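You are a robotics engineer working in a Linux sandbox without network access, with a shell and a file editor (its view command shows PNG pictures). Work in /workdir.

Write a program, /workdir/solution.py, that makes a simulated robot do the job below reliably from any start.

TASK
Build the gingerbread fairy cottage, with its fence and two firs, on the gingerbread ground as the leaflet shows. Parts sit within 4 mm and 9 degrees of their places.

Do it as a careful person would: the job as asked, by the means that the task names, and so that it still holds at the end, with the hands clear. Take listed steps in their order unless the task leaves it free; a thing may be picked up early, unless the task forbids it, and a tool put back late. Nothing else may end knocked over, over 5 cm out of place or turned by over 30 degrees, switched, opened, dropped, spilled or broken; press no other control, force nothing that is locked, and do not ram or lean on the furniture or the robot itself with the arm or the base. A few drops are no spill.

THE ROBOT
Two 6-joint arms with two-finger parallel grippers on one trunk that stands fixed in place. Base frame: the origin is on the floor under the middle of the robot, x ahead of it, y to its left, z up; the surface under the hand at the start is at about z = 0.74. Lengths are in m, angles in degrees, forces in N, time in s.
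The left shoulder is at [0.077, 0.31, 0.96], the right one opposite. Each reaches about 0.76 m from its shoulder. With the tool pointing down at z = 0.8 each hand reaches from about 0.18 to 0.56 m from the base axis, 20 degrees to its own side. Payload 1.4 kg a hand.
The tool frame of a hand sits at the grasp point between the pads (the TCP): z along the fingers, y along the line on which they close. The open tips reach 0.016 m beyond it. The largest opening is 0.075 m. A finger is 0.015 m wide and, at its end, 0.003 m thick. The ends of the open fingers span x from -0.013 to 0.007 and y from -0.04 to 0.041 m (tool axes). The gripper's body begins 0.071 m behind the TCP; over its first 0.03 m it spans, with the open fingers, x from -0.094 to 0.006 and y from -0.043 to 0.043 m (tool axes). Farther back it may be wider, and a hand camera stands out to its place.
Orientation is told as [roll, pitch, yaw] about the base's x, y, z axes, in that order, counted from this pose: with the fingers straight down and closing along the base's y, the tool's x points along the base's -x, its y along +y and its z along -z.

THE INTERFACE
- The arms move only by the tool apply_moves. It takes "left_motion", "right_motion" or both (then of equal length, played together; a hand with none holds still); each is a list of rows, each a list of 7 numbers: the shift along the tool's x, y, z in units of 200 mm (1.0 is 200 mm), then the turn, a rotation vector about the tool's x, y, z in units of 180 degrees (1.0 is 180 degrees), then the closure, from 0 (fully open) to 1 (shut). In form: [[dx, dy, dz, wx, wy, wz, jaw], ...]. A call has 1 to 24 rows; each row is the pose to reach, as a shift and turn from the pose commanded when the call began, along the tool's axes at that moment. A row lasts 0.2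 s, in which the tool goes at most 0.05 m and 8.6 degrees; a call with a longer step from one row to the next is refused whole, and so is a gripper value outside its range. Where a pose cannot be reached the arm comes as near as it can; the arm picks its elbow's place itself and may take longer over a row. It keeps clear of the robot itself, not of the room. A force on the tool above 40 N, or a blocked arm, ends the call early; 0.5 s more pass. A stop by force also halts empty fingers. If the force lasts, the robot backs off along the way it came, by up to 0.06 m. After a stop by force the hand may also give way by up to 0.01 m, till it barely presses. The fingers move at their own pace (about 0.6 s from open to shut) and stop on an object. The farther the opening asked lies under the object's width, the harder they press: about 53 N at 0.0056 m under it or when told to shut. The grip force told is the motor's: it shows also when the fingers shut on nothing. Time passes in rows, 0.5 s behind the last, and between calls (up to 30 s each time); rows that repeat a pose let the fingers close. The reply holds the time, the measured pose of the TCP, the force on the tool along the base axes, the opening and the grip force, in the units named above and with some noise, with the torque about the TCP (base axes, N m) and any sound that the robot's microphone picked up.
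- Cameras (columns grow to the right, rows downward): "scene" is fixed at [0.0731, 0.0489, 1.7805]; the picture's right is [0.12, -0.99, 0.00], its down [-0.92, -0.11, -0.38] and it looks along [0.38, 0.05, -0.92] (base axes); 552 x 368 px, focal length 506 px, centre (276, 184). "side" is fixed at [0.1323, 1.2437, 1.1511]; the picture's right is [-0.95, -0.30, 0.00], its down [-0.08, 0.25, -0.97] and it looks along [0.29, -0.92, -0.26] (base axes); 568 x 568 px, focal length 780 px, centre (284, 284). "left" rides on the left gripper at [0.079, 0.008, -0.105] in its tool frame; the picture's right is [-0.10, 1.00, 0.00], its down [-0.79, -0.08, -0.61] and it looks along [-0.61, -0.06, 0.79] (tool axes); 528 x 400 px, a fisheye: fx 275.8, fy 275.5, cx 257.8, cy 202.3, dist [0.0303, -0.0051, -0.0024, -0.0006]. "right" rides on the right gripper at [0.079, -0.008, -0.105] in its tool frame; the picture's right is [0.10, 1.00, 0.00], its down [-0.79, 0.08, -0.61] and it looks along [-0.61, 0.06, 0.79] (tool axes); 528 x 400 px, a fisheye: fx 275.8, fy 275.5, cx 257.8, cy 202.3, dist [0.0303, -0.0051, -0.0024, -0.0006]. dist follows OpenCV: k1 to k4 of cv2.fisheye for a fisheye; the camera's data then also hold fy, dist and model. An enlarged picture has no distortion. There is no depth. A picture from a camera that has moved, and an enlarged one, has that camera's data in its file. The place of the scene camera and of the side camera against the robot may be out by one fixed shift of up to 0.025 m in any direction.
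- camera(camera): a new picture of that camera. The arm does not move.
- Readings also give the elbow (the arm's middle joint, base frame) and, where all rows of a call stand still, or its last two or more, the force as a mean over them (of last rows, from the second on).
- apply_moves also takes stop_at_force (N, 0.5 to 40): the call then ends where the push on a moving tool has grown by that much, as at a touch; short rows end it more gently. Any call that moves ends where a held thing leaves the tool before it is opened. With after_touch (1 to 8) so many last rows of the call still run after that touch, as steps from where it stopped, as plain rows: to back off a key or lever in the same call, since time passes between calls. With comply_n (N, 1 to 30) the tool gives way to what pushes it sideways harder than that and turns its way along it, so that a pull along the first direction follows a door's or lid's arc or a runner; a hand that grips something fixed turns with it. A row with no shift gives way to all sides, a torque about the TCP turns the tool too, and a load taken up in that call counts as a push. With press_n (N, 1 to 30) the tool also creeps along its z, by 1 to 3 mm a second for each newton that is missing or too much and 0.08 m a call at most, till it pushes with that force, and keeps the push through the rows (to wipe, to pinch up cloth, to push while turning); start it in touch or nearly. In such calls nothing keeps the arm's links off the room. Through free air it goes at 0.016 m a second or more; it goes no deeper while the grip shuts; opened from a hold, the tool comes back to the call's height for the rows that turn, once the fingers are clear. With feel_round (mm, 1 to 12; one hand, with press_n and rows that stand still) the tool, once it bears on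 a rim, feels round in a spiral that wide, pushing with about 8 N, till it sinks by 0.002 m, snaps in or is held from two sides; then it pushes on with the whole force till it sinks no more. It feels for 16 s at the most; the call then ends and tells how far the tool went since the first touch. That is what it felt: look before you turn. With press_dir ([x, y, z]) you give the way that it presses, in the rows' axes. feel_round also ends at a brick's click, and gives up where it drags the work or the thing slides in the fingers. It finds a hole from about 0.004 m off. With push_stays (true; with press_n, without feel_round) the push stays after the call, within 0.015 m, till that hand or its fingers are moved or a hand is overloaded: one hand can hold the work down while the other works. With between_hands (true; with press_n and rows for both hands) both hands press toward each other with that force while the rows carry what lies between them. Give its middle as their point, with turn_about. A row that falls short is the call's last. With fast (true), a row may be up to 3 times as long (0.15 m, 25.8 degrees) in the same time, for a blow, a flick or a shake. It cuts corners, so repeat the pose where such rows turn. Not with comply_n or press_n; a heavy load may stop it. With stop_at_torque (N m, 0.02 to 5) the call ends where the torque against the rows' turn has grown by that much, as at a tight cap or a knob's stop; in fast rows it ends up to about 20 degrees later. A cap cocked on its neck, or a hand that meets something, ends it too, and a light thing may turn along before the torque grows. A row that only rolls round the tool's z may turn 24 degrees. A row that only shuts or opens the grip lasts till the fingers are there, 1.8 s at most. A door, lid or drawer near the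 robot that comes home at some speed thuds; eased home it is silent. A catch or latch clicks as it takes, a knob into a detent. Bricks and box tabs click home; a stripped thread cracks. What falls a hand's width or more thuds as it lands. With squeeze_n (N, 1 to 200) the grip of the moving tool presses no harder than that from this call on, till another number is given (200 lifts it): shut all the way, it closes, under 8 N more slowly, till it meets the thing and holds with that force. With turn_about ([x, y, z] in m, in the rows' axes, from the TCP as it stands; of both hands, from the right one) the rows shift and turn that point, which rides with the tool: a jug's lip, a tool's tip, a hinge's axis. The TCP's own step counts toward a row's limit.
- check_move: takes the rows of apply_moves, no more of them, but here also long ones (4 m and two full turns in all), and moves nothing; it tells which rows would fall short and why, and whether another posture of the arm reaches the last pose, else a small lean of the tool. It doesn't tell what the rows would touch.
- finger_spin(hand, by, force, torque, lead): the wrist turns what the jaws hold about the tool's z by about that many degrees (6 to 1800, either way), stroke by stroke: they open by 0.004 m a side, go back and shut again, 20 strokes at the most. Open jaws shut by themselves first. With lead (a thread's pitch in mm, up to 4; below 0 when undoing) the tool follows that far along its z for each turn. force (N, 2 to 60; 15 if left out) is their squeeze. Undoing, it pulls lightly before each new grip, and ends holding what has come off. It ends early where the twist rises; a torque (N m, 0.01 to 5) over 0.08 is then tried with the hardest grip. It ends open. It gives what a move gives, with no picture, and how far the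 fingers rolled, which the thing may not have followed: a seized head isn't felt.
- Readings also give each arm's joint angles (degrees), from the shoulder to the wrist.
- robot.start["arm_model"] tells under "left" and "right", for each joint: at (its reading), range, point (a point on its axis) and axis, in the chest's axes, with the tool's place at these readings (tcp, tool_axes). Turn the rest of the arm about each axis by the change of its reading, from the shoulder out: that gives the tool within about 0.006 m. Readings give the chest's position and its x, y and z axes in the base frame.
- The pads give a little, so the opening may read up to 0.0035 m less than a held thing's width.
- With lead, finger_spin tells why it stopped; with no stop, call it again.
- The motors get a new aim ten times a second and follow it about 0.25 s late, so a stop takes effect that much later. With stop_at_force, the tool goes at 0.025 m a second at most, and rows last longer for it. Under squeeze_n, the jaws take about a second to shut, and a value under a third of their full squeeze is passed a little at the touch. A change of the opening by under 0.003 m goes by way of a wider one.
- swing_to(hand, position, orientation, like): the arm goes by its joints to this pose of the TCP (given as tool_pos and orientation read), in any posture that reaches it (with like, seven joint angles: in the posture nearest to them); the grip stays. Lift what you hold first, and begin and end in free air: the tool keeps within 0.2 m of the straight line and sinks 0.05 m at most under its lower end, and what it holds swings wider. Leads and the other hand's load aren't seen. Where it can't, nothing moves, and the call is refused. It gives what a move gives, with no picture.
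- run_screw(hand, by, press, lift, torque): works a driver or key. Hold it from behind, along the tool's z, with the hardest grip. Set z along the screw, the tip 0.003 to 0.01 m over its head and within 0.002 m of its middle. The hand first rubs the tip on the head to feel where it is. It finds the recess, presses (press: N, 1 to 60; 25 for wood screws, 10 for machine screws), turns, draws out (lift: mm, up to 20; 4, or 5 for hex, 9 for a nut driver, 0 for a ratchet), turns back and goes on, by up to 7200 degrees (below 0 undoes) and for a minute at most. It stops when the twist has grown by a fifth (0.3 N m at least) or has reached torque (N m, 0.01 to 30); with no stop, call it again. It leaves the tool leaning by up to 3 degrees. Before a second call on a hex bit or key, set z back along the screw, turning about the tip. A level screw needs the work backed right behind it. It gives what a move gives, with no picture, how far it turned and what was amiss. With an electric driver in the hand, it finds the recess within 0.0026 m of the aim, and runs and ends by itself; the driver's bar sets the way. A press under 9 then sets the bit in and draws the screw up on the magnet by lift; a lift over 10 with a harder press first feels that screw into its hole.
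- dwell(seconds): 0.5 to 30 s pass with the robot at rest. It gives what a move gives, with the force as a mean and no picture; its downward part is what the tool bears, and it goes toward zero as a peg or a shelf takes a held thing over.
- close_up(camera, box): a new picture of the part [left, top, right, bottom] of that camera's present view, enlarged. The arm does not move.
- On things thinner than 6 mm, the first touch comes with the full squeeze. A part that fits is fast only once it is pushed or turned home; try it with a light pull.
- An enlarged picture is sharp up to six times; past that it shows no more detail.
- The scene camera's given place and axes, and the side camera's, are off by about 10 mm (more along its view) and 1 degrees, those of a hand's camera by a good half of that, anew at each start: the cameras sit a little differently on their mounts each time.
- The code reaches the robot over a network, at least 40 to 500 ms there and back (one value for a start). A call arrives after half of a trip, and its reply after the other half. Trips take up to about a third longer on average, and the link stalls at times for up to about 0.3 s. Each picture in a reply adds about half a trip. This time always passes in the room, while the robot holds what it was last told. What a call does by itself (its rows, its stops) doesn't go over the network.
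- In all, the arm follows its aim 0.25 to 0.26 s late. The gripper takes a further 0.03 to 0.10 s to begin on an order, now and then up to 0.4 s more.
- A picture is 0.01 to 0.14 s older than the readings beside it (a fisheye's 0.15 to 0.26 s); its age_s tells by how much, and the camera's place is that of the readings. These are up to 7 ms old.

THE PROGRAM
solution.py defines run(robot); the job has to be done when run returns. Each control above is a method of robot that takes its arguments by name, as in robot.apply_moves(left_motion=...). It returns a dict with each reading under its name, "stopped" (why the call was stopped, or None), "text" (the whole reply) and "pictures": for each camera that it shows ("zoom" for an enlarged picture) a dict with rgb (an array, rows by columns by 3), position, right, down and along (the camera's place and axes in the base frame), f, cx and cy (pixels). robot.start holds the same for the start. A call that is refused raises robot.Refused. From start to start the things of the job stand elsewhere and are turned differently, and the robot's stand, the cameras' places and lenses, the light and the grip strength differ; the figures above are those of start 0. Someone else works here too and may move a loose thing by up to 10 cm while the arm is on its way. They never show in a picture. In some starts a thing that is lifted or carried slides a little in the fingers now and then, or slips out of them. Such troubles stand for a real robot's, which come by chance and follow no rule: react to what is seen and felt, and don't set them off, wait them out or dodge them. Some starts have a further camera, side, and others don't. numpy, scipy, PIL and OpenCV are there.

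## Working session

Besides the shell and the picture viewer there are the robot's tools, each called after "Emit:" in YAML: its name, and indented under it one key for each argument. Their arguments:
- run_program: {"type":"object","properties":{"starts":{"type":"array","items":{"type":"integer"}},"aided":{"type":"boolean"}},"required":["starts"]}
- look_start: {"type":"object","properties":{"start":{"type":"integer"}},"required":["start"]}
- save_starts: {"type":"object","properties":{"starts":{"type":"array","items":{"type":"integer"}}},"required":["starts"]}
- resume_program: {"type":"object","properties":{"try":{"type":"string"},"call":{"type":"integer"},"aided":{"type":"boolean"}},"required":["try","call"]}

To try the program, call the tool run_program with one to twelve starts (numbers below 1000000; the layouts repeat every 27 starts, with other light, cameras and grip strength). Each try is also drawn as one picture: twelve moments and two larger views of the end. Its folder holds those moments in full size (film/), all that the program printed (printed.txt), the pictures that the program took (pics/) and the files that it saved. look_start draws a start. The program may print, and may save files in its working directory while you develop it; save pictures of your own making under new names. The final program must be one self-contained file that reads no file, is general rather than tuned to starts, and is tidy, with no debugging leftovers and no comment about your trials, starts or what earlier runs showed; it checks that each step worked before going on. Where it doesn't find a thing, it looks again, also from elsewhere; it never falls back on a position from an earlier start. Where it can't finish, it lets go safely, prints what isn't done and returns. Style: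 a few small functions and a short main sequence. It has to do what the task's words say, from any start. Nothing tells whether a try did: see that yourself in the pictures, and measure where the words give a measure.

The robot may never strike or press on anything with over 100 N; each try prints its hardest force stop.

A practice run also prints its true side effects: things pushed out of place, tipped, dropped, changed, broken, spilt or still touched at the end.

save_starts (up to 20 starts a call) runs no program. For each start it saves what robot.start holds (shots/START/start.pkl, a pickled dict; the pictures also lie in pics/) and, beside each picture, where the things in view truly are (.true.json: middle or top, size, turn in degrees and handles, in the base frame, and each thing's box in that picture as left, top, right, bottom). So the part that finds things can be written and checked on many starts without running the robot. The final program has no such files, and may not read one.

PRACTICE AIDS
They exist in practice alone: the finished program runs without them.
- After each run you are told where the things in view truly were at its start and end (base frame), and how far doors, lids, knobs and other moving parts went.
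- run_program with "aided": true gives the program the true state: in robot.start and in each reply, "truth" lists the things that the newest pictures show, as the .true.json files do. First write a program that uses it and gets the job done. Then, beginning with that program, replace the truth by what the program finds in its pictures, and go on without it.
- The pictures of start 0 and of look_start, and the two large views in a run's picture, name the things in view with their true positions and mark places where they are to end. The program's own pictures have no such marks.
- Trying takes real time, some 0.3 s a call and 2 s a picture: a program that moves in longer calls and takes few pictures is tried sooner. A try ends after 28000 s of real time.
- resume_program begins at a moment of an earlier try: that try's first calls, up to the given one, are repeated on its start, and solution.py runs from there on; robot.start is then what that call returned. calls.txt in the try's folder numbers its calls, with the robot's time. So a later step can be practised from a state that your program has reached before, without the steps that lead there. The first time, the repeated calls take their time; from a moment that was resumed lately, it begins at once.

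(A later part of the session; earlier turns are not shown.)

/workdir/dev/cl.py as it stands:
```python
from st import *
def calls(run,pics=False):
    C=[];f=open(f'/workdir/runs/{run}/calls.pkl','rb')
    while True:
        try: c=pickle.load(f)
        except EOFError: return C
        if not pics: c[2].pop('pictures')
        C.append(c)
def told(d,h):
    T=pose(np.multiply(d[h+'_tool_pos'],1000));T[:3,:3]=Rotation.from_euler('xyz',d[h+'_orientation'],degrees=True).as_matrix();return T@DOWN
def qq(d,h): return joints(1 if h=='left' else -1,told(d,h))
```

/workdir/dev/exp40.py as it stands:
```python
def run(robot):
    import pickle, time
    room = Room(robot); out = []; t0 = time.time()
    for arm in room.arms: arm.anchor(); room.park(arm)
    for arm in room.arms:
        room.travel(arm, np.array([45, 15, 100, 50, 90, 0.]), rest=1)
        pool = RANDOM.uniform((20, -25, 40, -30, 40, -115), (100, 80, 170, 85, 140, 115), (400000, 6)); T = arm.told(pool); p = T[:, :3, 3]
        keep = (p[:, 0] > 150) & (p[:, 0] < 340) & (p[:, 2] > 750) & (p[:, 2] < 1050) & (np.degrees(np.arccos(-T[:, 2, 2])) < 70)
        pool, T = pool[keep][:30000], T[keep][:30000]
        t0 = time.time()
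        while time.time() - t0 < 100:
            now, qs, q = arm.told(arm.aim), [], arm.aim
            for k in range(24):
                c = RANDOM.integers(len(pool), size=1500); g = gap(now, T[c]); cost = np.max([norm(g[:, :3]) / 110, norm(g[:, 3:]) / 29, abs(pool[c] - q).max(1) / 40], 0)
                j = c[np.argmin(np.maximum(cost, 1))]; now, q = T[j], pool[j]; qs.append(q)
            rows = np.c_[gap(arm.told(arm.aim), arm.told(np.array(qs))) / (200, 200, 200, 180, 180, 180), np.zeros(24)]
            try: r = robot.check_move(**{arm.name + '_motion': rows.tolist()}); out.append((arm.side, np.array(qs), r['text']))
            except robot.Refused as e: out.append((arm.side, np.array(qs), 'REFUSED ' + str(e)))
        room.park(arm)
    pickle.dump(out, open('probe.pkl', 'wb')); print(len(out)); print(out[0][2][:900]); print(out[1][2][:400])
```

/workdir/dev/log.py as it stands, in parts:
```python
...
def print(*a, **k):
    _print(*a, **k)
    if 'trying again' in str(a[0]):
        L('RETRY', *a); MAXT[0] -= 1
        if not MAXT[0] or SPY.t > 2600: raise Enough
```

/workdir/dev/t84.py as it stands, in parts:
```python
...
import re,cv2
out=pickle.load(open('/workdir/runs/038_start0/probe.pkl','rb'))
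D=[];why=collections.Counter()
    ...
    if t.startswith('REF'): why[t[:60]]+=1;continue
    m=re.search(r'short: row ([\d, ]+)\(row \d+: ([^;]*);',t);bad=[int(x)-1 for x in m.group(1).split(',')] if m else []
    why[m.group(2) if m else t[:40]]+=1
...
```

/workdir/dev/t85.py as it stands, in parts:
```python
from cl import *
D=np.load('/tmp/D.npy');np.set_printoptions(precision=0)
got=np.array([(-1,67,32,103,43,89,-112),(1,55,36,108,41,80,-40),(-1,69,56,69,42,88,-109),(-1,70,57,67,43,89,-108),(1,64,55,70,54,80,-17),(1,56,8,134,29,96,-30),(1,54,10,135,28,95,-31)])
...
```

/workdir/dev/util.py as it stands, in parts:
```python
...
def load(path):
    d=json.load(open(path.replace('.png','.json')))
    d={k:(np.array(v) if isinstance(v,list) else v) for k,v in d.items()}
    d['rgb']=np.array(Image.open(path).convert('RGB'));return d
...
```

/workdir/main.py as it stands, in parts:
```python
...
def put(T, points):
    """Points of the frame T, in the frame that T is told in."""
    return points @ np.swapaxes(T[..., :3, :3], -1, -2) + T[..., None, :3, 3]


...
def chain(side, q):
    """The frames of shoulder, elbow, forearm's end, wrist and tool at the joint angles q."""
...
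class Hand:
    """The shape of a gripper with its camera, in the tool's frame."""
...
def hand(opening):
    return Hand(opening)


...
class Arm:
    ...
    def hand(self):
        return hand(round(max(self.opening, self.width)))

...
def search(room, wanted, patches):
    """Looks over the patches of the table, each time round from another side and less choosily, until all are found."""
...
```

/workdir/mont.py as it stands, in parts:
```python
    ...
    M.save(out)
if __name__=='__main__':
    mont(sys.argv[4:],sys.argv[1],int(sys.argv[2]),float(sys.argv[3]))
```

```bash
cd /workdir/dev; cat > t86.py <<'E'
from cl import *
D=np.load('/tmp/D.npy');np.set_printoptions(precision=0)
got=np.array([(-1,67,32,103,43,89,-112),(1,55,36,108,41,80,-40),(-1,69,56,69,42,88,-109),(-1,70,57,67,43,89,-108),(1,64,55,70,54,80,-17),(1,56,8,134,29,96,-30),(1,54,10,135,28,95,-31)])
T=np.array([chain(d[0],d[2:])[-1] for d in D]);Tg=np.array([chain(d[0],d[1:])[-1] for d in got]);bad=D[:,1]>0
near=put(T,Hand.corners)[...,0].min(1)<260;T,bad,D=T[near],bad[near],D[near]
def dist(T,p,all=False):
    X0,Z0,R=p[:3];S=p[3:].reshape(-1,4);S=np.r_[S,S*(1,-1,1,1)]
    x,y,z=np.moveaxis(put(T,S[:,:3]),-1,0);a,b=x-X0,z-Z0
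    box=np.where((a>0)&(b>0),np.hypot(a,b),np.maximum(a,b))
    cyl=np.maximum(np.hypot(x-60,abs(y)-300)-R,z-1010)
    d=np.minimum(box,cyl)-S[:,3]
    return d if all else d.min(-1)
for S0 in ([(0,0,0,30),(-44,0,-70,50)],[(0,0,0,30),(-44,0,-70,50),(-44,0,-160,40),(80,0,-110,20)],[(0,35,10,10),(0,30,-60,20),(-80,30,-70,20),(-44,0,-180,40),(80,0,-110,20),(-30,0,-30,40)]):
  p=np.r_[160,850,45,np.ravel(S0)].astype(float);p0=p.copy()
  for s in 6,3,1.5:
    p=least_squares(lambda p:np.r_[np.logaddexp(0,np.where(bad,1,-1)*dist(T,p)/s),(p-p0)/30],p,loss='cauchy',f_scale=2,max_nfev=40).x
  d=dist(T,p);print(p[:3],p[3:].reshape(-1,4).round().tolist(),'missed',(bad&(d>0)).sum(),np.sort(d[D[:,1]==2])[-8:],'false',(~bad&(d<0)).sum(),np.sort(d[~bad])[:5],'runs',dist(Tg,p),dist(Tg,p,True).argmin(1))
E
time python3 t86.py; python3 - <<'E'
import pickle
for n in 0,2,3,7: d=pickle.load(open(f'/workdir/shots/{n}/start.pkl','rb'));print([ (k,d[k]) for k in d if 'chest' in k], d['arm_model']['left'].keys() if n==0 else '', list(d) if n==0 else '')
E
```

```text
[162. 851.  56.] [[-12.0, 26.0, -8.0, 32.0], [-14.0, -0.0, -96.0, 72.0]] missed 131 [34. 35. 36. 39. 41. 42. 56. 62.] false 99 [-36. -32. -30. -27. -26.] runs [23. 19. 38. 33. 18. 14. 12.] [3 2 3 3 2 2 1]
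[150. 845.  43.] [[-5.0, 36.0, 4.0, 29.0], [-33.0, 18.0, -56.0, 67.0], [-44.0, -0.0, -160.0, 40.0], [92.0, 7.0, -118.0, 23.0]] missed 62 [14. 16. 17. 17. 17. 18. 26. 59.] false 52 [-13. -10.  -9.  -7.  -6.] runs [ 5. 12. 35. 30. 15.  2. -0.] [1 5 1 1 5 5 5]
[151. 847.  42.] [[-5.0, 36.0, 2.0, 28.0], [-12.0, 41.0, -57.0, 39.0], [-75.0, 51.0, -60.0, 28.0], [-44.0, -0.0, -180.0, 40.0], [89.0, 2.0, -122.0, 26.0], [-27.0, 18.0, -40.0, 55.0]] missed 52 [ 7.  9.  9. 15. 17. 17. 26. 59.] false 44 [-13.  -8.  -6.  -5.  -5.] runs [ 6. 15. 29. 24. 16.  6.  2.] [2 8 2 2 7 7 7]
[('chest position', [0.0002, -0.0001, 0.96]), ('chest axes', [[1.0, -0.0004, 0.0], [0.0004, 1.0, 0.0], [0.0, 0.0, 1.0]])] dict_keys(['at', 'range', 'point', 'axis', 'slides', 'tcp', 'tool_axes']) ['stopped', 'text', 't', 'left_tool_pos', 'left_orientation', 'left_contact_force', 'left_moment', 'left_width', 'left_finger_force', 'left_joint angles', 'left_elbow', 'right_tool_pos', 'right_orientation', 'right_contact_force', 'right_moment', 'right_width', 'right_finger_force', 'right_joint angles', 'right_elbow', 'chest position', 'chest axes', 'pictures', 'arm_model']
[('chest position', [0.0, 0.0001, 0.9598]), ('chest axes', [[1.0, 0.0, 0.0], [0.0, 1.0, 0.0], [0.0, 0.0, 1.0]])]  
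[('chest position', [0.0, -0.0001, 0.9599]), ('chest axes', [[1.0, 0.0, 0.0], [0.0, 1.0, 0.0], [0.0, 0.0, 1.0]])]  
[('chest position', [0.0, -0.0, 0.9601]), ('chest axes', [[1.0, -0.0004, 0.0], [0.0004, 1.0, 0.0], [0.0, 0.0, 1.0]])]  
real	0m14.952s
user	0m28.938s
sys	0m0.060s
```

```bash
cd /workdir; sed -i 's/(p\[:, 0\] > 150) & (p\[:, 0\] < 340) & (p\[:, 2\] > 750) & (p\[:, 2\] < 1050)/(p[:, 0] > 190) \& (p[:, 0] < 330) \& (p[:, 2] > 750) \& (p[:, 2] < 880)/; s/< 70)/< 50)/; s/t0 < 100/t0 < 70/; s/400000/600000/' dev/exp40.py; sed -i 's/pool = RANDOM.uniform(\(.*\), (600000, 6)); T/pool = np.concatenate([c[abs(arm.told(c)[:, 2, 3] - 815) < 65] for c in (RANDOM.uniform(\1, (50000, 6)) for _ in range(14))]); T/; s/print(out\[0\].*//' dev/exp40.py; cat main.py dev/exp40.py > solution.py; python3 -m py_compile solution.py
```

```text
(no output)
```

Emit:
run_program:
  starts: [19,16]
  aided: true

```text
start 19: the program ran to its end; ended at 92 s after 185 calls; force stops 0; side effects: none; picture: runs/039_start19/film.png
truly, at the start (base frame, m): gingerbread ground middle [0.525, 0.088, 0.751], turned -178.0 degrees; doorway gable middle [0.619, 0.328, 0.811], turned -106.0 degrees; window gable middle [0.667, 0.315, 0.811], turned -106.0 degrees; cottage door middle [0.492, -0.213, 0.775], turned -91.0 degrees; cottage fence middle [0.491, -0.31, 0.771], turned -91.0 degrees; cottage wall middle [0.518, 0.357, 0.776], turned -106.0 degrees; forked fir half middle [0.542, -0.224, 0.788], turned -91.0 degrees; pointed fir half middle [0.592, -0.224, 0.792], turned -91.0 degrees; cottage wall middle [0.567, 0.343, 0.776], turned -106.0 degrees; forked fir half middle [0.541, -0.328, 0.788], turned -91.0 degrees; pointed fir half middle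 [0.591, -0.328, 0.792], turned -91.0 degrees; cottage roof middle [0.391, 0.445, 0.76], turned -3.0 degrees; cottage roof middle [0.383, 0.296, 0.76], turned -3.0 degrees; wafer ridge roll middle [0.553, -0.104, 0.746], turned 113.0 degrees; marble roof board middle [0.387, 0.37, 0.744], turned -93.0 degrees; moss brownie middle [0.438, -0.48, 0.758], turned -90.0 degrees
truly, at the end (base frame, m): gingerbread ground middle [0.525, 0.088, 0.751], turned -178.0 degrees; doorway gable middle [0.619, 0.328, 0.811], turned -106.0 degrees; window gable middle [0.667, 0.315, 0.811], turned -106.0 degrees; cottage door middle [0.492, -0.213, 0.775], turned -91.0 degrees; cottage fence middle [0.491, -0.31, 0.771], turned -91.0 degrees; cottage wall middle [0.518, 0.357, 0.776], turned -106.0 degrees; forked fir half middle [0.542, -0.224, 0.788], turned -91.0 degrees; pointed fir half middle [0.592, -0.224, 0.792], turned -91.0 degrees; cottage wall middle [0.567, 0.343, 0.776], turned -106.0 degrees; forked fir half middle [0.541, -0.328, 0.788], turned -91.0 degrees; pointed fir half middle [0.591, -0.328, 0.792], turned -91.0 degrees; cottage roof middle [0.391, 0.445, 0.76], turned -3.0 degrees; cottage roof middle [0.383, 0.296, 0.76], turned -3.0 degrees; wafer ridge roll middle [0.553, -0.104, 0.746], turned 113.0 degrees; moss brownie middle [0.438, -0.48, 0.758], turned -90.0 degrees; marble roof board middle [0.387, 0.37, 0.744], turned -93.0 degrees
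177

start 16: the program ran to its end; ended at 77 s after 191 calls; force stops 0; side effects: none; picture: runs/039_start16/film.png
truly, at the start (base frame, m): gingerbread ground middle [0.483, 0.051, 0.751], turned -95.0 degrees; doorway gable middle [0.572, 0.399, 0.811], turned -93.0 degrees; window gable middle [0.622, 0.397, 0.811], turned -93.0 degrees; cottage door middle [0.484, -0.182, 0.775], turned -104.0 degrees; cottage fence middle [0.46, -0.276, 0.771], turned -104.0 degrees; cottage wall middle [0.467, 0.406, 0.776], turned -93.0 degrees; forked fir half middle [0.53, -0.204, 0.788], turned -104.0 degrees; pointed fir half middle [0.579, -0.217, 0.792], turned -104.0 degrees; cottage wall middle [0.517, 0.403, 0.776], turned -93.0 degrees; forked fir half middle [0.505, -0.305, 0.788], turned -104.0 degrees; pointed fir half middle [0.553, -0.318, 0.792], turned -104.0 degrees; cottage roof middle [0.322, 0.477, 0.76], turned -69.0 degrees; cottage roof middle [0.34, 0.297, 0.76], turned -1.0 degrees; wafer ridge roll middle [0.362, -0.347, 0.751], turned 28.0 degrees; marble wafer board middle [0.334, -0.233, 0.748], turned -86.0 degrees; marble roof board middle [0.341, 0.372, 0.744], turned -91.0 degrees
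truly, at the end (base frame, m): gingerbread ground middle [0.483, 0.051, 0.751], turned -95.0 degrees; doorway gable middle [0.572, 0.399, 0.811], turned -93.0 degrees; window gable middle [0.622, 0.397, 0.811], turned -93.0 degrees; cottage door middle [0.484, -0.182, 0.775], turned -104.0 degrees; cottage fence middle [0.46, -0.276, 0.771], turned -104.0 degrees; cottage wall middle [0.467, 0.406, 0.776], turned -93.0 degrees; forked fir half middle [0.53, -0.204, 0.788], turned -104.0 degrees; pointed fir half middle [0.579, -0.217, 0.792], turned -104.0 degrees; cottage wall middle [0.517, 0.403, 0.776], turned -93.0 degrees; forked fir half middle [0.505, -0.305, 0.788], turned -104.0 degrees; pointed fir half middle [0.553, -0.318, 0.792], turned -104.0 degrees; cottage roof middle [0.322, 0.477, 0.76], turned -69.0 degrees; cottage roof middle [0.34, 0.297, 0.76], turned -1.0 degrees; wafer ridge roll middle [0.362, -0.347, 0.751], turned 28.0 degrees; moss brownie middle [0.388, -0.48, 0.758], turned -90.0 degrees; marble roof board middle [0.341, 0.372, 0.744], turned -91.0 degrees
183
```

```bash
cd /workdir/dev; cat > t87.py <<'E'
from cl import *
import re
np.set_printoptions(precision=0)
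def data(run):
    D=[]
    for side,qs,t in pickle.load(open(f'/workdir/runs/{run}/probe.pkl','rb')):
        if t.startswith('REF'): continue
        m=re.search(r'short: row ([\d, ]+)\(row \d+: ([^;]*);',t);bad=[int(x)-1 for x in m.group(1).split(',')] if m else []
        for k,q in enumerate(qs):
            if k not in bad: D.append((side,0,*q))
            elif k==bad[0] and 'body' in m.group(2): D.append((side,2,*q))
            elif k-1 not in bad: D.append((side,1,*q))
    D=np.array(D);return D,np.array([chain(d[0],d[2:])[-1] for d in D]),D[:,1]>0
got=np.array([(-1,67,32,103,43,89,-112),(1,55,36,108,41,80,-40),(-1,69,56,69,42,88,-109),(-1,70,57,67,43,89,-108),(1,64,55,70,54,80,-17),(1,56,8,134,29,96,-30),(1,54,10,135,28,95,-31)]);Tg=np.array([chain(d[0],d[1:])[-1] for d in got])
def dist(T,p,all=False):
    X0,Z0,R=p[:3];S=p[3:].reshape(-1,4);S=np.r_[S,S*(1,-1,1,1)]
    x,y,z=np.moveaxis(put(T,S[:,:3]),-1,0);a,b=x-X0,z-Z0
    box=np.where((a>0)&(b>0),np.hypot(a,b),np.maximum(a,b))
    d=np.minimum(box,np.maximum(np.hypot(x-60,abs(y)-300)-R,z-1010))-S[:,3]
    return d if all else d.min(-1)
if __name__=='__main__':
 S0=[[-5.0, 36.0, 2.0, 28.0], [-12.0, 41.0, -57.0, 39.0], [-75.0, 51.0, -60.0, 28.0], [-44.0, -0.0, -180.0, 40.0], [89.0, 2.0, -122.0, 26.0], [-27.0, 18.0, -40.0, 55.0]]
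 for run in '038_start0','039_start19','039_start16':
  D,T,bad=data(run)
  for free in 3,99:
    p=np.r_[160,850,45,np.ravel(S0)].astype(float);p0=p.copy()
    for s in 6,3,1.5:
        p[:free]=least_squares(lambda u:np.r_[np.logaddexp(0,np.where(bad,1,-1)*dist(T,np.r_[u,p[free:]])/s),(u-p0[:free])/30],p[:free],loss='cauchy',f_scale=2,max_nfev=40).x
    d=dist(T,p);print(run,bad.sum(),len(bad),p[:3],p[3:free].reshape(-1,4).astype(int).tolist(),'missed',(bad&(d>0)).sum(),np.sort(d[D[:,1]==2])[-5:],'false',(~bad&(d<0)).sum(),np.sort(d[~bad])[:4],'runs',dist(Tg,p))
E
python3 t87.py
```

```text
038_start0 585 6325 [151. 847.  42.] [] missed 54 [15. 17. 18. 26. 59.] false 46 [-12.  -7.  -6.  -5.] runs [ 6. 15. 29. 24. 16.  5.  1.]
038_start0 585 6325 [150. 847.  41.] [[-4, 36, 1, 29], [-12, 37, -59, 41], [-74, 48, -62, 30], [-43, 1, -180, 41], [88, 1, -122, 27], [-26, 21, -43, 55]] missed 54 [14. 17. 17. 26. 59.] false 47 [-13.  -8.  -6.  -5.] runs [ 7. 17. 28. 23. 18.  5.  4.]
039_start19 485 2981 [150. 848.  37.] [] missed 38 [ 8.  9. 10. 18. 28.] false 38 [-6. -5. -4. -4.] runs [ 6. 17. 31. 26. 17.  6.  2.]
039_start19 485 2981 [148. 849.  33.] [[-3, 24, 4, 36], [-6, 47, -53, 34], [-84, 50, -63, 31], [-43, 2, -182, 41], [90, 0, -127, 29], [-16, 18, -36, 52]] missed 33 [ 4.  6. 10. 11. 26.] false 30 [-9. -5. -4. -3.] runs [-0. 16. 20. 15. 16.  3.  1.]
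039_start16 500 3100 [150. 847.  32.] [] missed 42 [ 6.  6.  7. 15. 29.] false 43 [-10.  -7.  -6.  -5.] runs [ 7. 16. 30. 25. 17.  6.  3.]
039_start16 500 3100 [157. 854.  36.] [[-7, 19, 1, 32], [-10, 39, -60, 27], [-82, 45, -65, 28], [-46, 0, -179, 37], [89, 0, -126, 20], [-16, 31, -54, 41]] missed 35 [ 3.  3.  4. 16. 25.] false 32 [-7. -7. -5. -4.] runs [-4. 15. 16. 11. 17.  2.  1.]
```

```bash
cd /workdir/dev; cat > t88.py <<'E'
from t87 import *
A=[data(r) for r in('038_start0','039_start19','039_start16')];D,T,bad=[np.concatenate(x) for x in zip(*A)]
def dd(T,p):
    S=p.reshape(-1,3);S=np.r_[S,S*(1,-1,1)];x,y,z=np.moveaxis(put(T,S),-1,0)
    return np.hypot(np.maximum(x-150,0),np.maximum(z-847,0)).min(-1)-30
x,y,z=np.moveaxis(put(T,np.r_[Hand.corners,hand(75).tips]),-1,0);old=np.minimum(np.hypot(x-70,abs(y)-300)-60,x-70).min(-1)
ok=old>2;T,bad,D=T[ok],bad[ok],D[ok]
p=p0=np.array([(-5,34,0),(-5,48,-55),(-78,50,-60),(89,0,-122),(-35,42,-30)],float).ravel()
for s in 4,2: p=least_squares(lambda u:np.r_[np.logaddexp(0,np.where(bad,1,-1)*dd(T,u)/s),(u-p0)/30],p,loss='cauchy',f_scale=2,max_nfev=30).x
p=p.round();d=dd(T,p);print(p.reshape(-1,3).tolist());print([(m,int((bad&(d>m)).sum()),int(((D[:,1]==2)&(d>m)).sum())) for m in(0,4,8,12,20)],bad.sum())
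print(np.c_[D,d,T[:,:3,3]][(D[:,1]==2)&(d>10)])
E
python3 t88.py; cd ..; ./lg 037_start19 "STATE surveyed" 170 | grep -v "measure\|seated\|TRUE\|TROUBLE\|stroke\|let_go\|pose\|identify" | sed -n '1,60p' | cut -c1-140
```

```text
[[-4.0, 30.0, 4.0], [-6.0, 49.0, -53.0], [-87.0, 50.0, -64.0], [88.0, 0.0, -126.0], [-33.0, 45.0, -30.0]]
[(0, 92, 46), (4, 43, 16), (8, 23, 9), (12, 19, 7), (20, 10, 5)] 993
[[   1.    2.   54.    4.  132.   30.   88.   -9.   14.  218.   83.  846.]
 [   1.    2.   52.    1.  139.   12.  110.   32.   26.  279.   76.  849.]
 [   1.    2.   38.   -6.  142.   29.   73.  -34.   22.  230.  138.  845.]
 [   1.    2.   50.   40.  104.   51.  133.   60.   12.  321.  120.  793.]
 [  -1.    2.   37.    4.  130.   33.   77.   10.   60.  249. -103.  859.]
 [   1.    2.   70.   15.  116.   44.  117.  -11.   26.  240.   59.  878.]
 [   1.    2.   70.   15.  116.   44.  117.  -11.   26.  240.   59.  878.]
 [  -1.    2.   71.   31.  113.   39.  134.   20.   16.  256.  -55.  819.]]
 83 178 STATE surveyed
 83 178 pull [-154.5 20 0.] [523.9 86.9] -178
 107 246 towed ground [-154.5 20 0.] [370.8 107 753.3] [array([0.1, 0.3, 0.2, 0.1, 0 , 0.]), array([0 , -0.1, 0.3, -0.2, -0.1, -0.])]
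 109 249 pull [38 -20 0.] [381.4 111.4] -174
 125 302 towed ground [38 -20 0.] [432.7 86 753.3] [array([-0.1, 0.2, 0.3, -0.2, 0 , -0.]), array([0 , -0.1, 0.3, -0.2, -0.1, -0.])]
 127 305 pull [-62.3 20 0.] [431.7 87.] -175
 145 358 towed ground [-62.3 20 0.] [366.4 106.9 752.2] [array([0 , 0.6, -0.2, 0.1, 0 , 0.]), array([0 , -0.1, 0.3, -0.2, -0.1, -0.])]
 147 361 pull [39.4 0 0.] [379.9 101.3] -175
 163 410 towed ground [39.4 0 0.] [412.4 103.5 753.3] [array([-0.1, 0.2, 0.1, -0.2, -0.1, -0.]), array([0 , -0.1, 0.3, -0.2, -0.1, -0.])]
 165 414 pull [-38.2 20 0.] [407.6 101.3] -176
 183 474 towed ground [-38.2 20 0.] [370.9 121.2 752.6] [array([-0.2, 0.1, 0.5, -0.3, 0 , -0.1]), array([0 , -0.1, 0.3, -0.2, -0.1, -0.])]
 185 480 pull [40 -40 0.] [379.4 116.5] -178
 202 532 towed ground [40 -40 0.] [426 71.9 752.9] [array([-0.1, 0.1, 0.5, -0.2, 0 , -0.1]), array([0 , -0.1, 0.3, -0.2, -0.1, -0.])]
 202 532 STATE drawn
 204 536 plan doorway gable left w31 tips [-62.5 61.5 4.8] z [0 -0.89 0.45] cost 1.0;
 211 554 clasp 31 -> 30.1 5.6
 213 559 RETRY the doorway gable slipped out of the left hand; trying again
 232 598 plan doorway gable right w14 tips [0.2 7 0.3] z [-0.5 0 -0.87] cost 9.5; left w31 tips [-62.5 60.1 3.4] z [0 -0.95 0.31] cost 0.9;
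 240 621 clasp 14 -> 13.8 6.8
 252 651 clasp 31 -> 30.8 6.9
 264 678 start_in True [-3.2 6.7 -0.4 0.3 0 0.8] F [-2.3, 1.1, -0.8]
 265 680 push_home True [0 0.4 -0.7 0 0.2 0.1] F [0.6, 0.3, 3.5]
 272 686 STATE built doorway gable
 274 691 plan window gable left w31 tips [62.5 62.5 -4.9] z [0 -0.81 -0.59] cost 1.7;
 282 713 clasp 31 -> 29.9 7.9
 290 730 start_in False [-1.9 13.6 -1.9 0.2 0 -1.5] F [-3.2, 1.7, 1.0]
 296 740 start_in False [-2 13.6 -2 0.2 0 -2.] F [-2.3, 0.9, 1.6]
 302 749 start_in False [-1.8 13.8 -1.3 0.3 0.1 -1.9] F [-2.0, 1.3, 1.6]
 308 758 start_in False [-2.2 14 -1.8 0.3 0.1 -1.9] F [-3.3, 1.5, 0.9]
 314 768 start_in False [-2.5 13.8 -0.9 0.1 -0.1 -1.9] F [-5.4, 1.7, 2.4]
 320 778 start_in False [-3.2 14.3 0.5 0.3 -0.2 -1.8] F [2.6, -0.9, -0.2]
 326 787 start_in True [4 4.9 -0.1 -0.7 -0.1 -0.7] F [-4.5, 1.1, 0.7]
 327 790 push_home True [0.8 0.3 -1.7 -0.3 -0.2 0.3] F [-1.2, 1.4, 2.6]
 335 797 STATE built window gable
 339 807 STATE checked doorway gable
 343 816 STATE checked window gable
 345 820 plan wall left w7 tips [19.2 47.2 0.] z [0.53 -0.85 0.] cost 10.6;
 352 838 clasp 7 -> 5.3 9.4
 359 856 start_in True [-1.5 74.4 1.7 -0.1 0.1 -0.4] F [7.6, -2.2, -0.1]
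 365 871 push_home True [-0.3 -0.8 -1.1 0.2 0.1 0.1] F [-5.4, 2.2, 2.4]
 373 878 STATE built wall
 377 885 STATE checked doorway gable
 381 896 STATE checked window gable
 383 899 plan wall left w7 tips [-0.8 43.3 0.] z [0.28 -0.96 0.] cost 6.8;
 390 920 clasp 7 -> 5.7 8.4
 397 938 start_in True [0.1 75.8 -0.5 0 0 0.] F [1.0, 0.5, -0.3]
 403 953 push_home True [-0.7 0.1 1.2 -0.3 0 -0.2] F [1.0, -0.4, 2.0]
 411 960 STATE built wall
 413 965 plan fence right w7 tips [-10.8 23.7 0.] z [0.53 -0.85 0.] cost 6.3;
 421 988 clasp 7 -> 5.5 8.5
 429 1007 start_in False [-1.7 10.2 -1.5 0.2 0.1 1.3] F [-2.3, -3.6, 0.7]
 435 1016 start_in False [-0.6 12.1 -0.2 0 -0.1 1.4] F [2.6, 6.4, 0.5]
 441 1026 start_in False [-0.6 11.9 -0.1 0 0.1 1.8] F [0.5, 0.9, 0.9]
 447 1035 start_in True [-0.5 9.4 -0.9 -0.2 0.1 1.1] F [1.5, 3.2, 0.3]
 448 1038 push_home True [1.2 0 -1.3 0.4 0.1 0.4] F [-2.5, -4.1, 1.8]
 456 1045 STATE built fence
 458 1050 plan door 
 458 1050 plan door right w30 tips [0 31.5 -4.8] z [0 -0.89 -0.45] cost 1.0;
 458 1050 plan door left w7 tips [-6 32.5 0.] z [0 -1 0.] cost 6.4;
 458 1050 plan door right w30 tips [0 31.5 -4.8] z [0 -0.89 -0.45] cost 1.1;
```

```bash
cd /workdir; F='measure\|seated\|TRUE\|TROUBLE\|stroke\|let_go\|pose\|identify'; ./lg 037_start19 " 458 " 170 | grep -v "$F" | sed -n '5,24p' | cut -c1-130; echo ==18; ./lg 037_start18 "STATE surveyed" 170 | grep -v "$F\|STATE\|start_in\|push" | sed -n '1,32p' | cut -c1-150
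```

```text
 458 1050 plan door left w7 tips [-6 32.5 0.] z [0 -1 0.] cost 6.4;
 460 1056 plan door right w30 tips [0 31.5 -4.8] z [0 -0.89 -0.45] cost 1.0;
 467 1075 clasp 30 -> 28.2 8.2
 475 1093 start_in True [3.2 5.6 -0.2 -0.2 0.2 -2.6] F [4.2, 2.1, -0.8]
 476 1095 push_home True [0 0.5 0.7 0.2 -0.4 -0.3] F [1.1, 0.1, 3.2]
 484 1102 STATE checked door
 488 1111 plan door left w7 tips [6 32.5 0.] z [0 -1 0.] cost 6.7;
 495 1130 clasp 7 -> 5.4 9.1
 503 1150 RETRY the right arm was stopped: right hand out of reach, approached as far as the arm can; trying again
 505 1153 plan door left w7 tips [6.1 29.7 0.] z [0 -1 0.] cost 11.6;
 515 1178 start_in False [1.4 9.6 -0.7 0 -0.2 -2.7] F [-6.1, 1.4, -0.5]
 523 1191 start_in True [1.5 9.2 0.6 -0.3 -0.2 -2.4] F [-3.9, 0.9, 0.5]
 524 1193 push_home True [-0.7 0.5 0.9 -0.1 -0.1 -0.2] F [-3.7, 1.3, 2.9]
 536 1209 STATE built door
 540 1219 STATE checked doorway gable
 545 1231 STATE checked window gable
 547 1235 plan roof 
 547 1235 pull [-52.4 40 0.] [421.8 77.1] 180
 563 1288 RETRY the right arm was stopped: right hand out of reach, approached as far as the arm can; trying again
 565 1292 pull [-46.3 40 0.] [415.7 81.] -180
==18
 85 189 pull [0 0 0.] [523.4 81.] -92
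 87 213 plan doorway gable left w31 tips [-62.5 61.5 -4.8] z [0 -0.89 -0.45] cost 1.0;
 95 232 clasp 31 -> 30.4 5.6
 113 263 plan window gable left w31 tips [-62.5 62.5 -4.9] z [0 -0.81 -0.59] cost 1.7;
 121 284 clasp 31 -> 29.6 8.3
 153 339 plan wall left w7 tips [9.3 43.7 0.] z [0.41 -0.91 0.] cost 8.2;
 161 363 clasp 7 -> 6.5 5.7
 193 428 plan wall left w7 tips [-0.8 43.3 0.] z [0.28 -0.96 0.] cost 7.7;
 201 452 clasp 7 -> 5.2 8.1
 224 496 plan fence right w7 tips [10.8 23.7 0.] z [-0.53 -0.85 0.] cost 5.3;
 231 516 clasp 7 -> 6.7 6.4
 256 560 plan door right w7 tips [0.8 32.8 0.] z [-0.28 -0.96 0.] cost 28.8; left w30 tips [0 14.3 -1.1] z [0 0.26 -0.97] cost 19.7; right w7 tips [-0
 256 560 plan door right w30 tips [0 32.5 -4.9] z [0 -0.81 -0.59] cost 1.8;
 256 560 plan door right w7 tips [-1.2 33.7 0.] z [-0.53 -0.85 0.] cost 29.4; left w30 tips [0 14.3 -1.1] z [0 0.26 -0.97] cost 19.7; right w7 tips [-
 256 560 plan door right w30 tips [0 31.5 -4.8] z [0 -0.89 -0.45] cost 1.1;
 256 560 plan door right w7 tips [0.8 32.8 0.] z [-0.28 -0.96 0.] cost 28.8; left w30 tips [0 14.3 -1.1] z [0 0.26 -0.97] cost 19.7; right w7 tips [-0
 263 584 clasp 7 -> 4.9 7.0
 274 609 clasp 30 -> 28.6 8.9
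 292 650 clasp 7 -> 3.9 4.2
 305 680 RETRY the door cannot be made out over its place; trying again
 307 687 plan door right w7 tips [0.8 28 0.] z [0.74 -0.67 0.] cost 25.1; left w30 tips [0 14.3 1.1] z [0 0.26 0.97] cost 19.9; right w7 tips [-0.1 29
 307 687 plan door right w7 tips [0.8 28 0.] z [0.74 -0.67 0.] cost 18.5; left w30 tips [0 14.3 -1.1] z [0 0.26 -0.97] cost 13.4; right w7 tips [2.7 3
 307 687 plan door 
 307 687 plan door right w7 tips [0.8 28 0.] z [0.74 -0.67 0.] cost 17.2; left w30 tips [0 14.3 -1.1] z [0 0.26 -0.97] cost 12.1; right w7 tips [-0.8 
 307 687 plan door 
 316 714 RETRY the door has shifted in the hand; trying again
 318 718 plan door 
 318 718 plan door 
 318 718 plan door 
 318 718 plan door 
 318 718 plan door 
 422 947 plan door right w30 tips [0 14.3 -1.1] z [0 0.26 -0.97] cost 17.6; left w7 tips [7.8 33.7 0.] z [-0.53 -0.85 0.] cost 8.8;
```

```bash
cd /workdir; F='measure\|seated\|TRUE\|TROUBLE\|stroke\|let_go\|pose\|identify'; echo ==15; ./lg 037_start15 "STATE surveyed" 170 | grep -v "$F\|STATE ch" | sed -n '1,58p' | cut -c1-140
```

```text
==15
 77 156 STATE surveyed
 77 156 pull [-106.6 80 0.] [441.6 42.4] -175
 100 227 towed ground [-106.6 80 0.] [334.3 124.3 753.3] [array([-0.4, 0.4, 0.1, -0.3, -0.1, -0.4]), array([0.3, -0.4, 0.1, 0 , 0.3, 0.3])]
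 102 232 pull [-17.8 -140 0.] [352.8 128.4] -168
 124 295 towed ground [-17.8 -140 0.] [332 -10.2 753.9] [array([0.1, 0.6, -0.6, 0.5, 0.1, 0.]), array([0.3, -0.4, 0.1, 0 , 0.3, 0.3])]
 126 298 pull [17 100 0.] [343 0.8] -169
 148 369 towed ground [17 100 0.] [357.6 92 753.2] [array([0 , 0 , 0.5, 0 , -0.2, 0.1]), array([0 , 0.1, 0.4, -0.3, -0.4, 0.])]
 150 373 pull [-20.7 -100 0.] [355.7 85.8] -168
 168 431 towed ground [-20.7 -100 0.] [331.8 -11.4 753.8] [array([0 , 0.4, 0.2, -0.1, 0.1, 0.3]), array([0 , 0.1, 0.4, -0.3, -0.4, 0.])]
 170 437 pull [-7.1 100 0.] [342.1 -6.] -170
 190 501 towed ground [-7.1 100 0.] [333.9 98.4 753.5] [array([-0.2, 0.4, 0.1, 0 , -0.2, -0.3]), array([-0.4, 0.3, 0 , -0.2, -0.5, -0.1])]
 192 505 pull [27.4 0 0.] [332.6 95.1] -168
 209 565 towed ground [27.4 0 0.] [352.8 95.7 754.1] [array([0.1, 0.4, 0.4, -0.5, 0.1, 0.]), array([-0.4, 0.3, 0 , -0.2, -0.5, -0.1])]
 209 565 STATE drawn
 211 569 plan doorway gable left w31 tips [62.5 60.1 -3.4] z [0 -0.95 -0.31] cost 0.7;
 218 587 clasp 31 -> 30.2 4.9
 226 604 start_in True [3.3 5.5 1.3 -0.2 0 -0.6] F [-3.9, 1.9, -0.8]
 227 606 push_home True [0.4 0.2 0.4 -0.3 0.1 0.] F [-1.2, -0.1, 2.7]
 234 613 STATE built doorway gable
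 236 617 plan window gable left w31 tips [62.5 61.5 -4.8] z [0 -0.89 -0.45] cost 1.1;
 244 638 clasp 31 -> 30.4 5.6
 252 655 start_in False [-1.5 13.4 -2.6 0.7 0.2 -1.8] F [-1.9, -0.2, 1.6]
 258 664 start_in False [-1.4 13.7 -3.6 0.6 0 -2.] F [-2.3, 2.0, 2.0]
 264 674 start_in False [-1.5 13.5 -2.7 0.6 0.1 -1.9] F [-0.5, 0.5, 1.7]
 270 683 start_in False [-1.5 13.3 -3.4 0.7 -0.1 -1.5] F [-3.2, 0.7, 1.6]
 276 693 start_in False [-1.9 13.6 -1.8 0.3 0.2 -1.7] F [-3.6, 1.6, 3.0]
 282 702 start_in False [-2.8 14 0.3 0.3 -0.1 -2.1] F [-2.0, 0.6, 1.7]
 288 713 start_in False [-3.3 14.2 -2.9 0.3 0.1 -2.1] F [-1.1, 0.0, 1.8]
 289 715 RETRY the window gable does not go in; trying again
 291 719 plan window gable left w31 tips [61.3 58.9 -3.8] z [0.02 -0.53 -0.85] cost 11.4; right w7 tips [-18.1 80.1 0.] z [0.74 -0.67 0.] co
 303 751 clasp 7 -> 5.4 7.2
 315 778 start_in True [-1.5 7.5 1.5 -0.5 -0.1 1.2] F [-0.4, -1.4, -0.8]
 316 780 push_home True [1.4 0 1.4 -0.4 -0.3 0.5] F [-4.7, -3.9, 1.8]
 324 788 STATE built window gable
 334 810 plan wall left w7 tips [-0.8 43.3 0.] z [0.28 -0.96 0.] cost 6.7;
 341 828 clasp 7 -> 6.4 10.4
 348 846 start_in True [-0.7 75.8 0.1 -0.2 -0.1 -0.2] F [-1.3, 0.2, -0.4]
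 357 868 RETRY the left arm was stopped: left hand out of reach, approached as far as the arm can; trying again
 359 873 plan wall left w8 tips [-1.2 39.9 1.3] z [0.27 -0.96 0.01] cost 6.4;
 366 888 start_in True [-0.6 75.2 0.9 -0.3 0 0.1] F [0.1, -0.1, 0.5]
 372 904 push_home False [0.4 24.9 -1.4 0.2 -0.1 0.1] F [2.7, 0.3, 2.7]
 377 912 start_in True [-0.3 75.4 -2 0 0 -0.2] F [0.4, 1.1, -0.4]
 383 927 push_home False [1.9 25.7 -0.6 0.6 -0.1 0.4] F [2.2, -0.2, 2.2]
 388 936 start_in True [-1.7 73.5 0.3 0.1 0.1 -0.1] F [5.2, -1.8, 0.6]
 394 950 push_home False [1.9 25.4 -0.1 0.3 -0.1 0.2] F [3.0, -0.9, 2.8]
 399 959 start_in True [0.7 74.2 1.3 -0.3 -0.2 -0.1] F [-3.7, 2.5, -0.1]
 405 974 push_home False [1.5 25.6 -0.4 0.2 0.1 0.5] F [1.0, 0.1, 2.1]
 410 983 start_in True [-0.1 73.8 0.7 0 -0.2 -0.2] F [1.6, -0.3, -0.4]
 416 997 push_home False [-2.3 29.7 -0.7 0.4 0.4 -0.2] F [-1.9, 0.2, 2.9]
 421 1006 start_in True [1.6 76.3 0.1 0.2 0.1 0.5] F [1.5, -1.2, 0.9]
 428 1024 push_home False [-2.3 21.5 -0.8 0.5 0.2 -0.3] F [2.6, -1.1, 7.6]
 433 1031 RETRY the left arm is at the end of its reach; trying again
 435 1034 plan wall left w7 tips [-4.1 50.2 1.] z [-0.13 -0.99 0.01] cost 24.8; right w60 tips [-19.7 30 -1.1] z [0.26 0 -0.97] cost 17.1; l
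 447 1068 clasp 60 -> 59.1 9.1
 453 1079 plan wall right w60 tips [-18.7 30 -3.6] z [0.26 0 -0.97] cost 15.8; left w7 tips [13.9 43.1 0.] z [-0.14 -0.99 0.] cost 7.9;
 455 1089 RETRY the wall slipped out of the right hand; trying again
 497 1177 plan wall right w60 tips [20 30 -2.5] z [0 0 -1.] cost 17.9; left w7 tips [-13.9 43.1 0.] z [0.14 -0.99 0.] cost 7.6;
 505 1193 RETRY the right arm was stopped: right hand out of reach, approached as far as the arm can; trying again
```

```bash
cd /workdir; for r in runs/036_* runs/037_*; do grep -h "clasp 31\|RETRY.*gable slip\|plan .* gable" $r/log.txt | sed 's/cpu *[0-9]* //; s/  */ /g; s/plan \(.\).* gable.*w31 tips \[ *\(-\?\).*z \[[^ ]* *[^ ]* *[^ ]* \(.*\)\] cost.*/\1\2/; s/clasp 31 -> //; s/RETRY.*/SLIP/' | awk '{n=$1;$1="";$2="";printf "%s%s", $0, ($3=="SLIP"||NF>3)?"@"n:""}' | tr -s ' '; echo " $r"; done; F='measure\|seated\|TRUE\|TROUBLE\|let_go\|pose\|identify'; ./lg 037_start20 "STATE built door$" 170 | grep -v "$F\|STATE ch" | sed -n '1,48p' | cut -c1-110
```

```text
 d- 30.0 7.7@139 w 29.6 6.4@165 runs/036_start27
 d 29.9 7.8@154 w- 29.9 8.1@180 runs/036_start29
 d 29.9 7.5@123 d w 30.2 7.9@226 runs/036_start30
 d 29.9 7.1@138 w- 29.5 6.8@165 runs/036_start33
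 d 29.8 7.5@128 w- 36.6 0.2@157 w- 29.6 7.4@171 runs/036_start34
 d 29.8 7.0@116 SLIP@120 d 37.1 0.1@144 d- 29.6 6.7@158 w 29.7 7.1@184 SLIP@188 w- 29.9 7.7@222 runs/036_start35
 d- 30.2 7.5@113 w- 29.5 6.2@139 runs/036_start36
 d- 29.6 8.1@113 w 30.2 8.9@139 runs/036_start37
 d 29.6 7.9@93 w- 30.8 4.3@119 SLIP@123 plan window gable@141 plan window gable@155 plan window gable@169 runs/037_start14
 d 30.2 4.9@218 w 30.4 5.6@244 w runs/037_start15
 d- 30.1 7.4@124 SLIP@128 d- 30.2 8.2@166 w- 30.1 7.1@196 runs/037_start16
 d- 30.0 8.5@112 w- 30.5 4.9@138 runs/037_start17
 d- 30.4 5.6@95 w- 29.6 8.3@121 runs/037_start18
 d- 30.1 5.6@211 SLIP@213 d- 30.8 6.9@252 w 29.9 7.9@282 runs/037_start19
 d- 29.7 6.5@151 w 29.7 6.8@177 runs/037_start20
 d- 30.3 7.6@123 w 30.1 6.8@149 plan TROUBLE another part rests on the window gable@371 runs/037_start56
 335 722 STATE built door
 345 746 plan roof left w18 tips [0.7 -1.2 8.] z [0.2 -0.35 -0.91] cost 2.7;
 352 766 stroke passed 2.6 sq 30.4/0 tool [0.9 -0.7 2.6 0.2 0 0.2] F [-0.3, 0.8, 0.2]
 353 770 clasp 18 -> 17.1 6.0
 360 784 stroke passed -0.4 sq 17.1/6 load [-0.3 -0.1 0.3 -0.1 0 -0.] F [1.4, -0.2, 3.0]
 360 784 lay_on True [-0.3 -0.1 0.3 -0.1 0 -0.] F [1.4, -0.2, 3.0]
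 368 791 STATE built roof
 378 812 plan roof left w18 tips [1.2 0 9.1] z [0.54 0 -0.84] cost 1.7;
 381 819 RETRY the roof has moved; trying again
 385 828 plan roof left w18 tips [1.2 0 9.1] z [0.54 0 -0.84] cost 1.8;
 391 842 stroke passed 2.6 sq 30.2/0 tool [0 0.1 2.6 -0.1 0.3 -0.1] F [-3.4, -4.2, 0.3]
 395 851 clasp 18 -> 23.6 0.1
 399 857 RETRY the fingers missed the roof; trying again
 403 865 plan roof left w18 tips [1.2 0.3 9.1] z [0.53 0.14 -0.84] cost 3.2;
 409 878 stroke passed 0.9 sq 30.0/0 tool [-0.1 0.3 0.9 -0.1 0.1 -0.1] F [0.1, -0.1, 0.1]
 413 888 clasp 18 -> 24.4 0.1
 417 894 RETRY the fingers missed the roof; trying again
 421 903 plan roof left w18 tips [1.1 0.6 9.1] z [0.47 0.27 -0.84] cost 2.5;
 427 918 stroke passed 2.2 sq 30.7/0 tool [-0.7 0.8 2.2 0 -0.2 0.2] F [0.5, 0.4, 0.7]
 431 928 clasp 18 -> 24.3 0.0
 435 933 RETRY the fingers missed the roof; trying again
 439 941 plan roof left w18 tips [-1.2 -0.3 9.1] z [-0.53 -0.14 -0.84] cost 3.4;
 445 957 stroke passed 2.2 sq 30.3/0 tool [-0.7 -0.6 2.2 0.3 0 0.2] F [-1.0, -0.3, 0.5]
 449 966 clasp 18 -> 24.1 0.1
 453 972 RETRY the fingers missed the roof; trying again
 457 981 plan roof left w18 tips [-1.2 0 9.1] z [-0.54 0 -0.84] cost 2.3;
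 463 996 stroke passed -7.9 sq 30.5/0 tool [6 7.6 -7.9 -1.5 1.9 -0.6] F [-1.2, -2.3, 6.2]
 464 999 stroke passed 0.2 sq 30.5/0 tool [-4.5 -5.5 0.2 1.1 -1.2 0.5] F [0.4, -1.1, 2.3]
 465 1002 stroke passed 1.4 sq 30.5/0 tool [-1.6 -1.6 1.4 0.1 -0.4 0.2] F [0.7, -0.7, -0.4]
 469 1011 clasp 18 -> 24.4 0.1
 473 1017 RETRY the fingers missed the roof; trying again
 477 1025 plan roof left w18 tips [-1.2 0 9.1] z [-0.54 0 -0.84] cost 2.3;
 483 1040 stroke passed 0.7 sq 29.9/0 tool [-0.5 0 0.7 0.1 0.2 -0.2] F [0.1, -0.9, 0.6]
 484 1044 clasp 18 -> 16.8 6.0
 493 1067 stroke passed -0.8 sq 17.2/6 load [-0.1 -0.2 1.1 0.1 0.3 -0.1] F [-1.0, 0.0, 2.4]
 493 1067 lay_on True [-0.1 -0.2 1.1 0.1 0.3 -0.1] F [-1.0, 0.0, 2.4]
 501 1076 STATE built roof
 606 1273 RETRY the ridge roll is not to be found; trying again
 722 1493 RETRY the ridge roll is not to be found; trying again
 842 1711 RETRY the ridge roll is not to be found; trying again
 967 1946 RETRY the ridge roll is not to be found; trying again
1092 2189 RETRY the ridge roll is not to be found; trying again
1211 2410 RETRY the ridge roll is not to be found; trying again
1289 2551 plan ridge roll left w13 tips [0 -2.6 0.7] z [0 -0.97 0.26] cost 3.3;
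1295 2569 stroke passed -20.4 sq 24.1/1 tool [-1.9 1.9 -20.4 -0.3 0.2 -0.5] F [-3.2, 1.6, 8.2]
1296 2572 stroke passed -20.4 sq 24.1/0 tool [-1.9 1.7 -20.4 -0.5 0.1 -0.2] F [-0.6, 1.3, 8.2]
1297 2576 stroke passed -20.4 sq 24.1/0 tool [-1.8 1.6 -20.4 -0.3 -0.6 0.3] F [-2.9, 1.8, 8.8]
1298 2578 RETRY something is in the way of the fingers at the ridge roll; trying again
```

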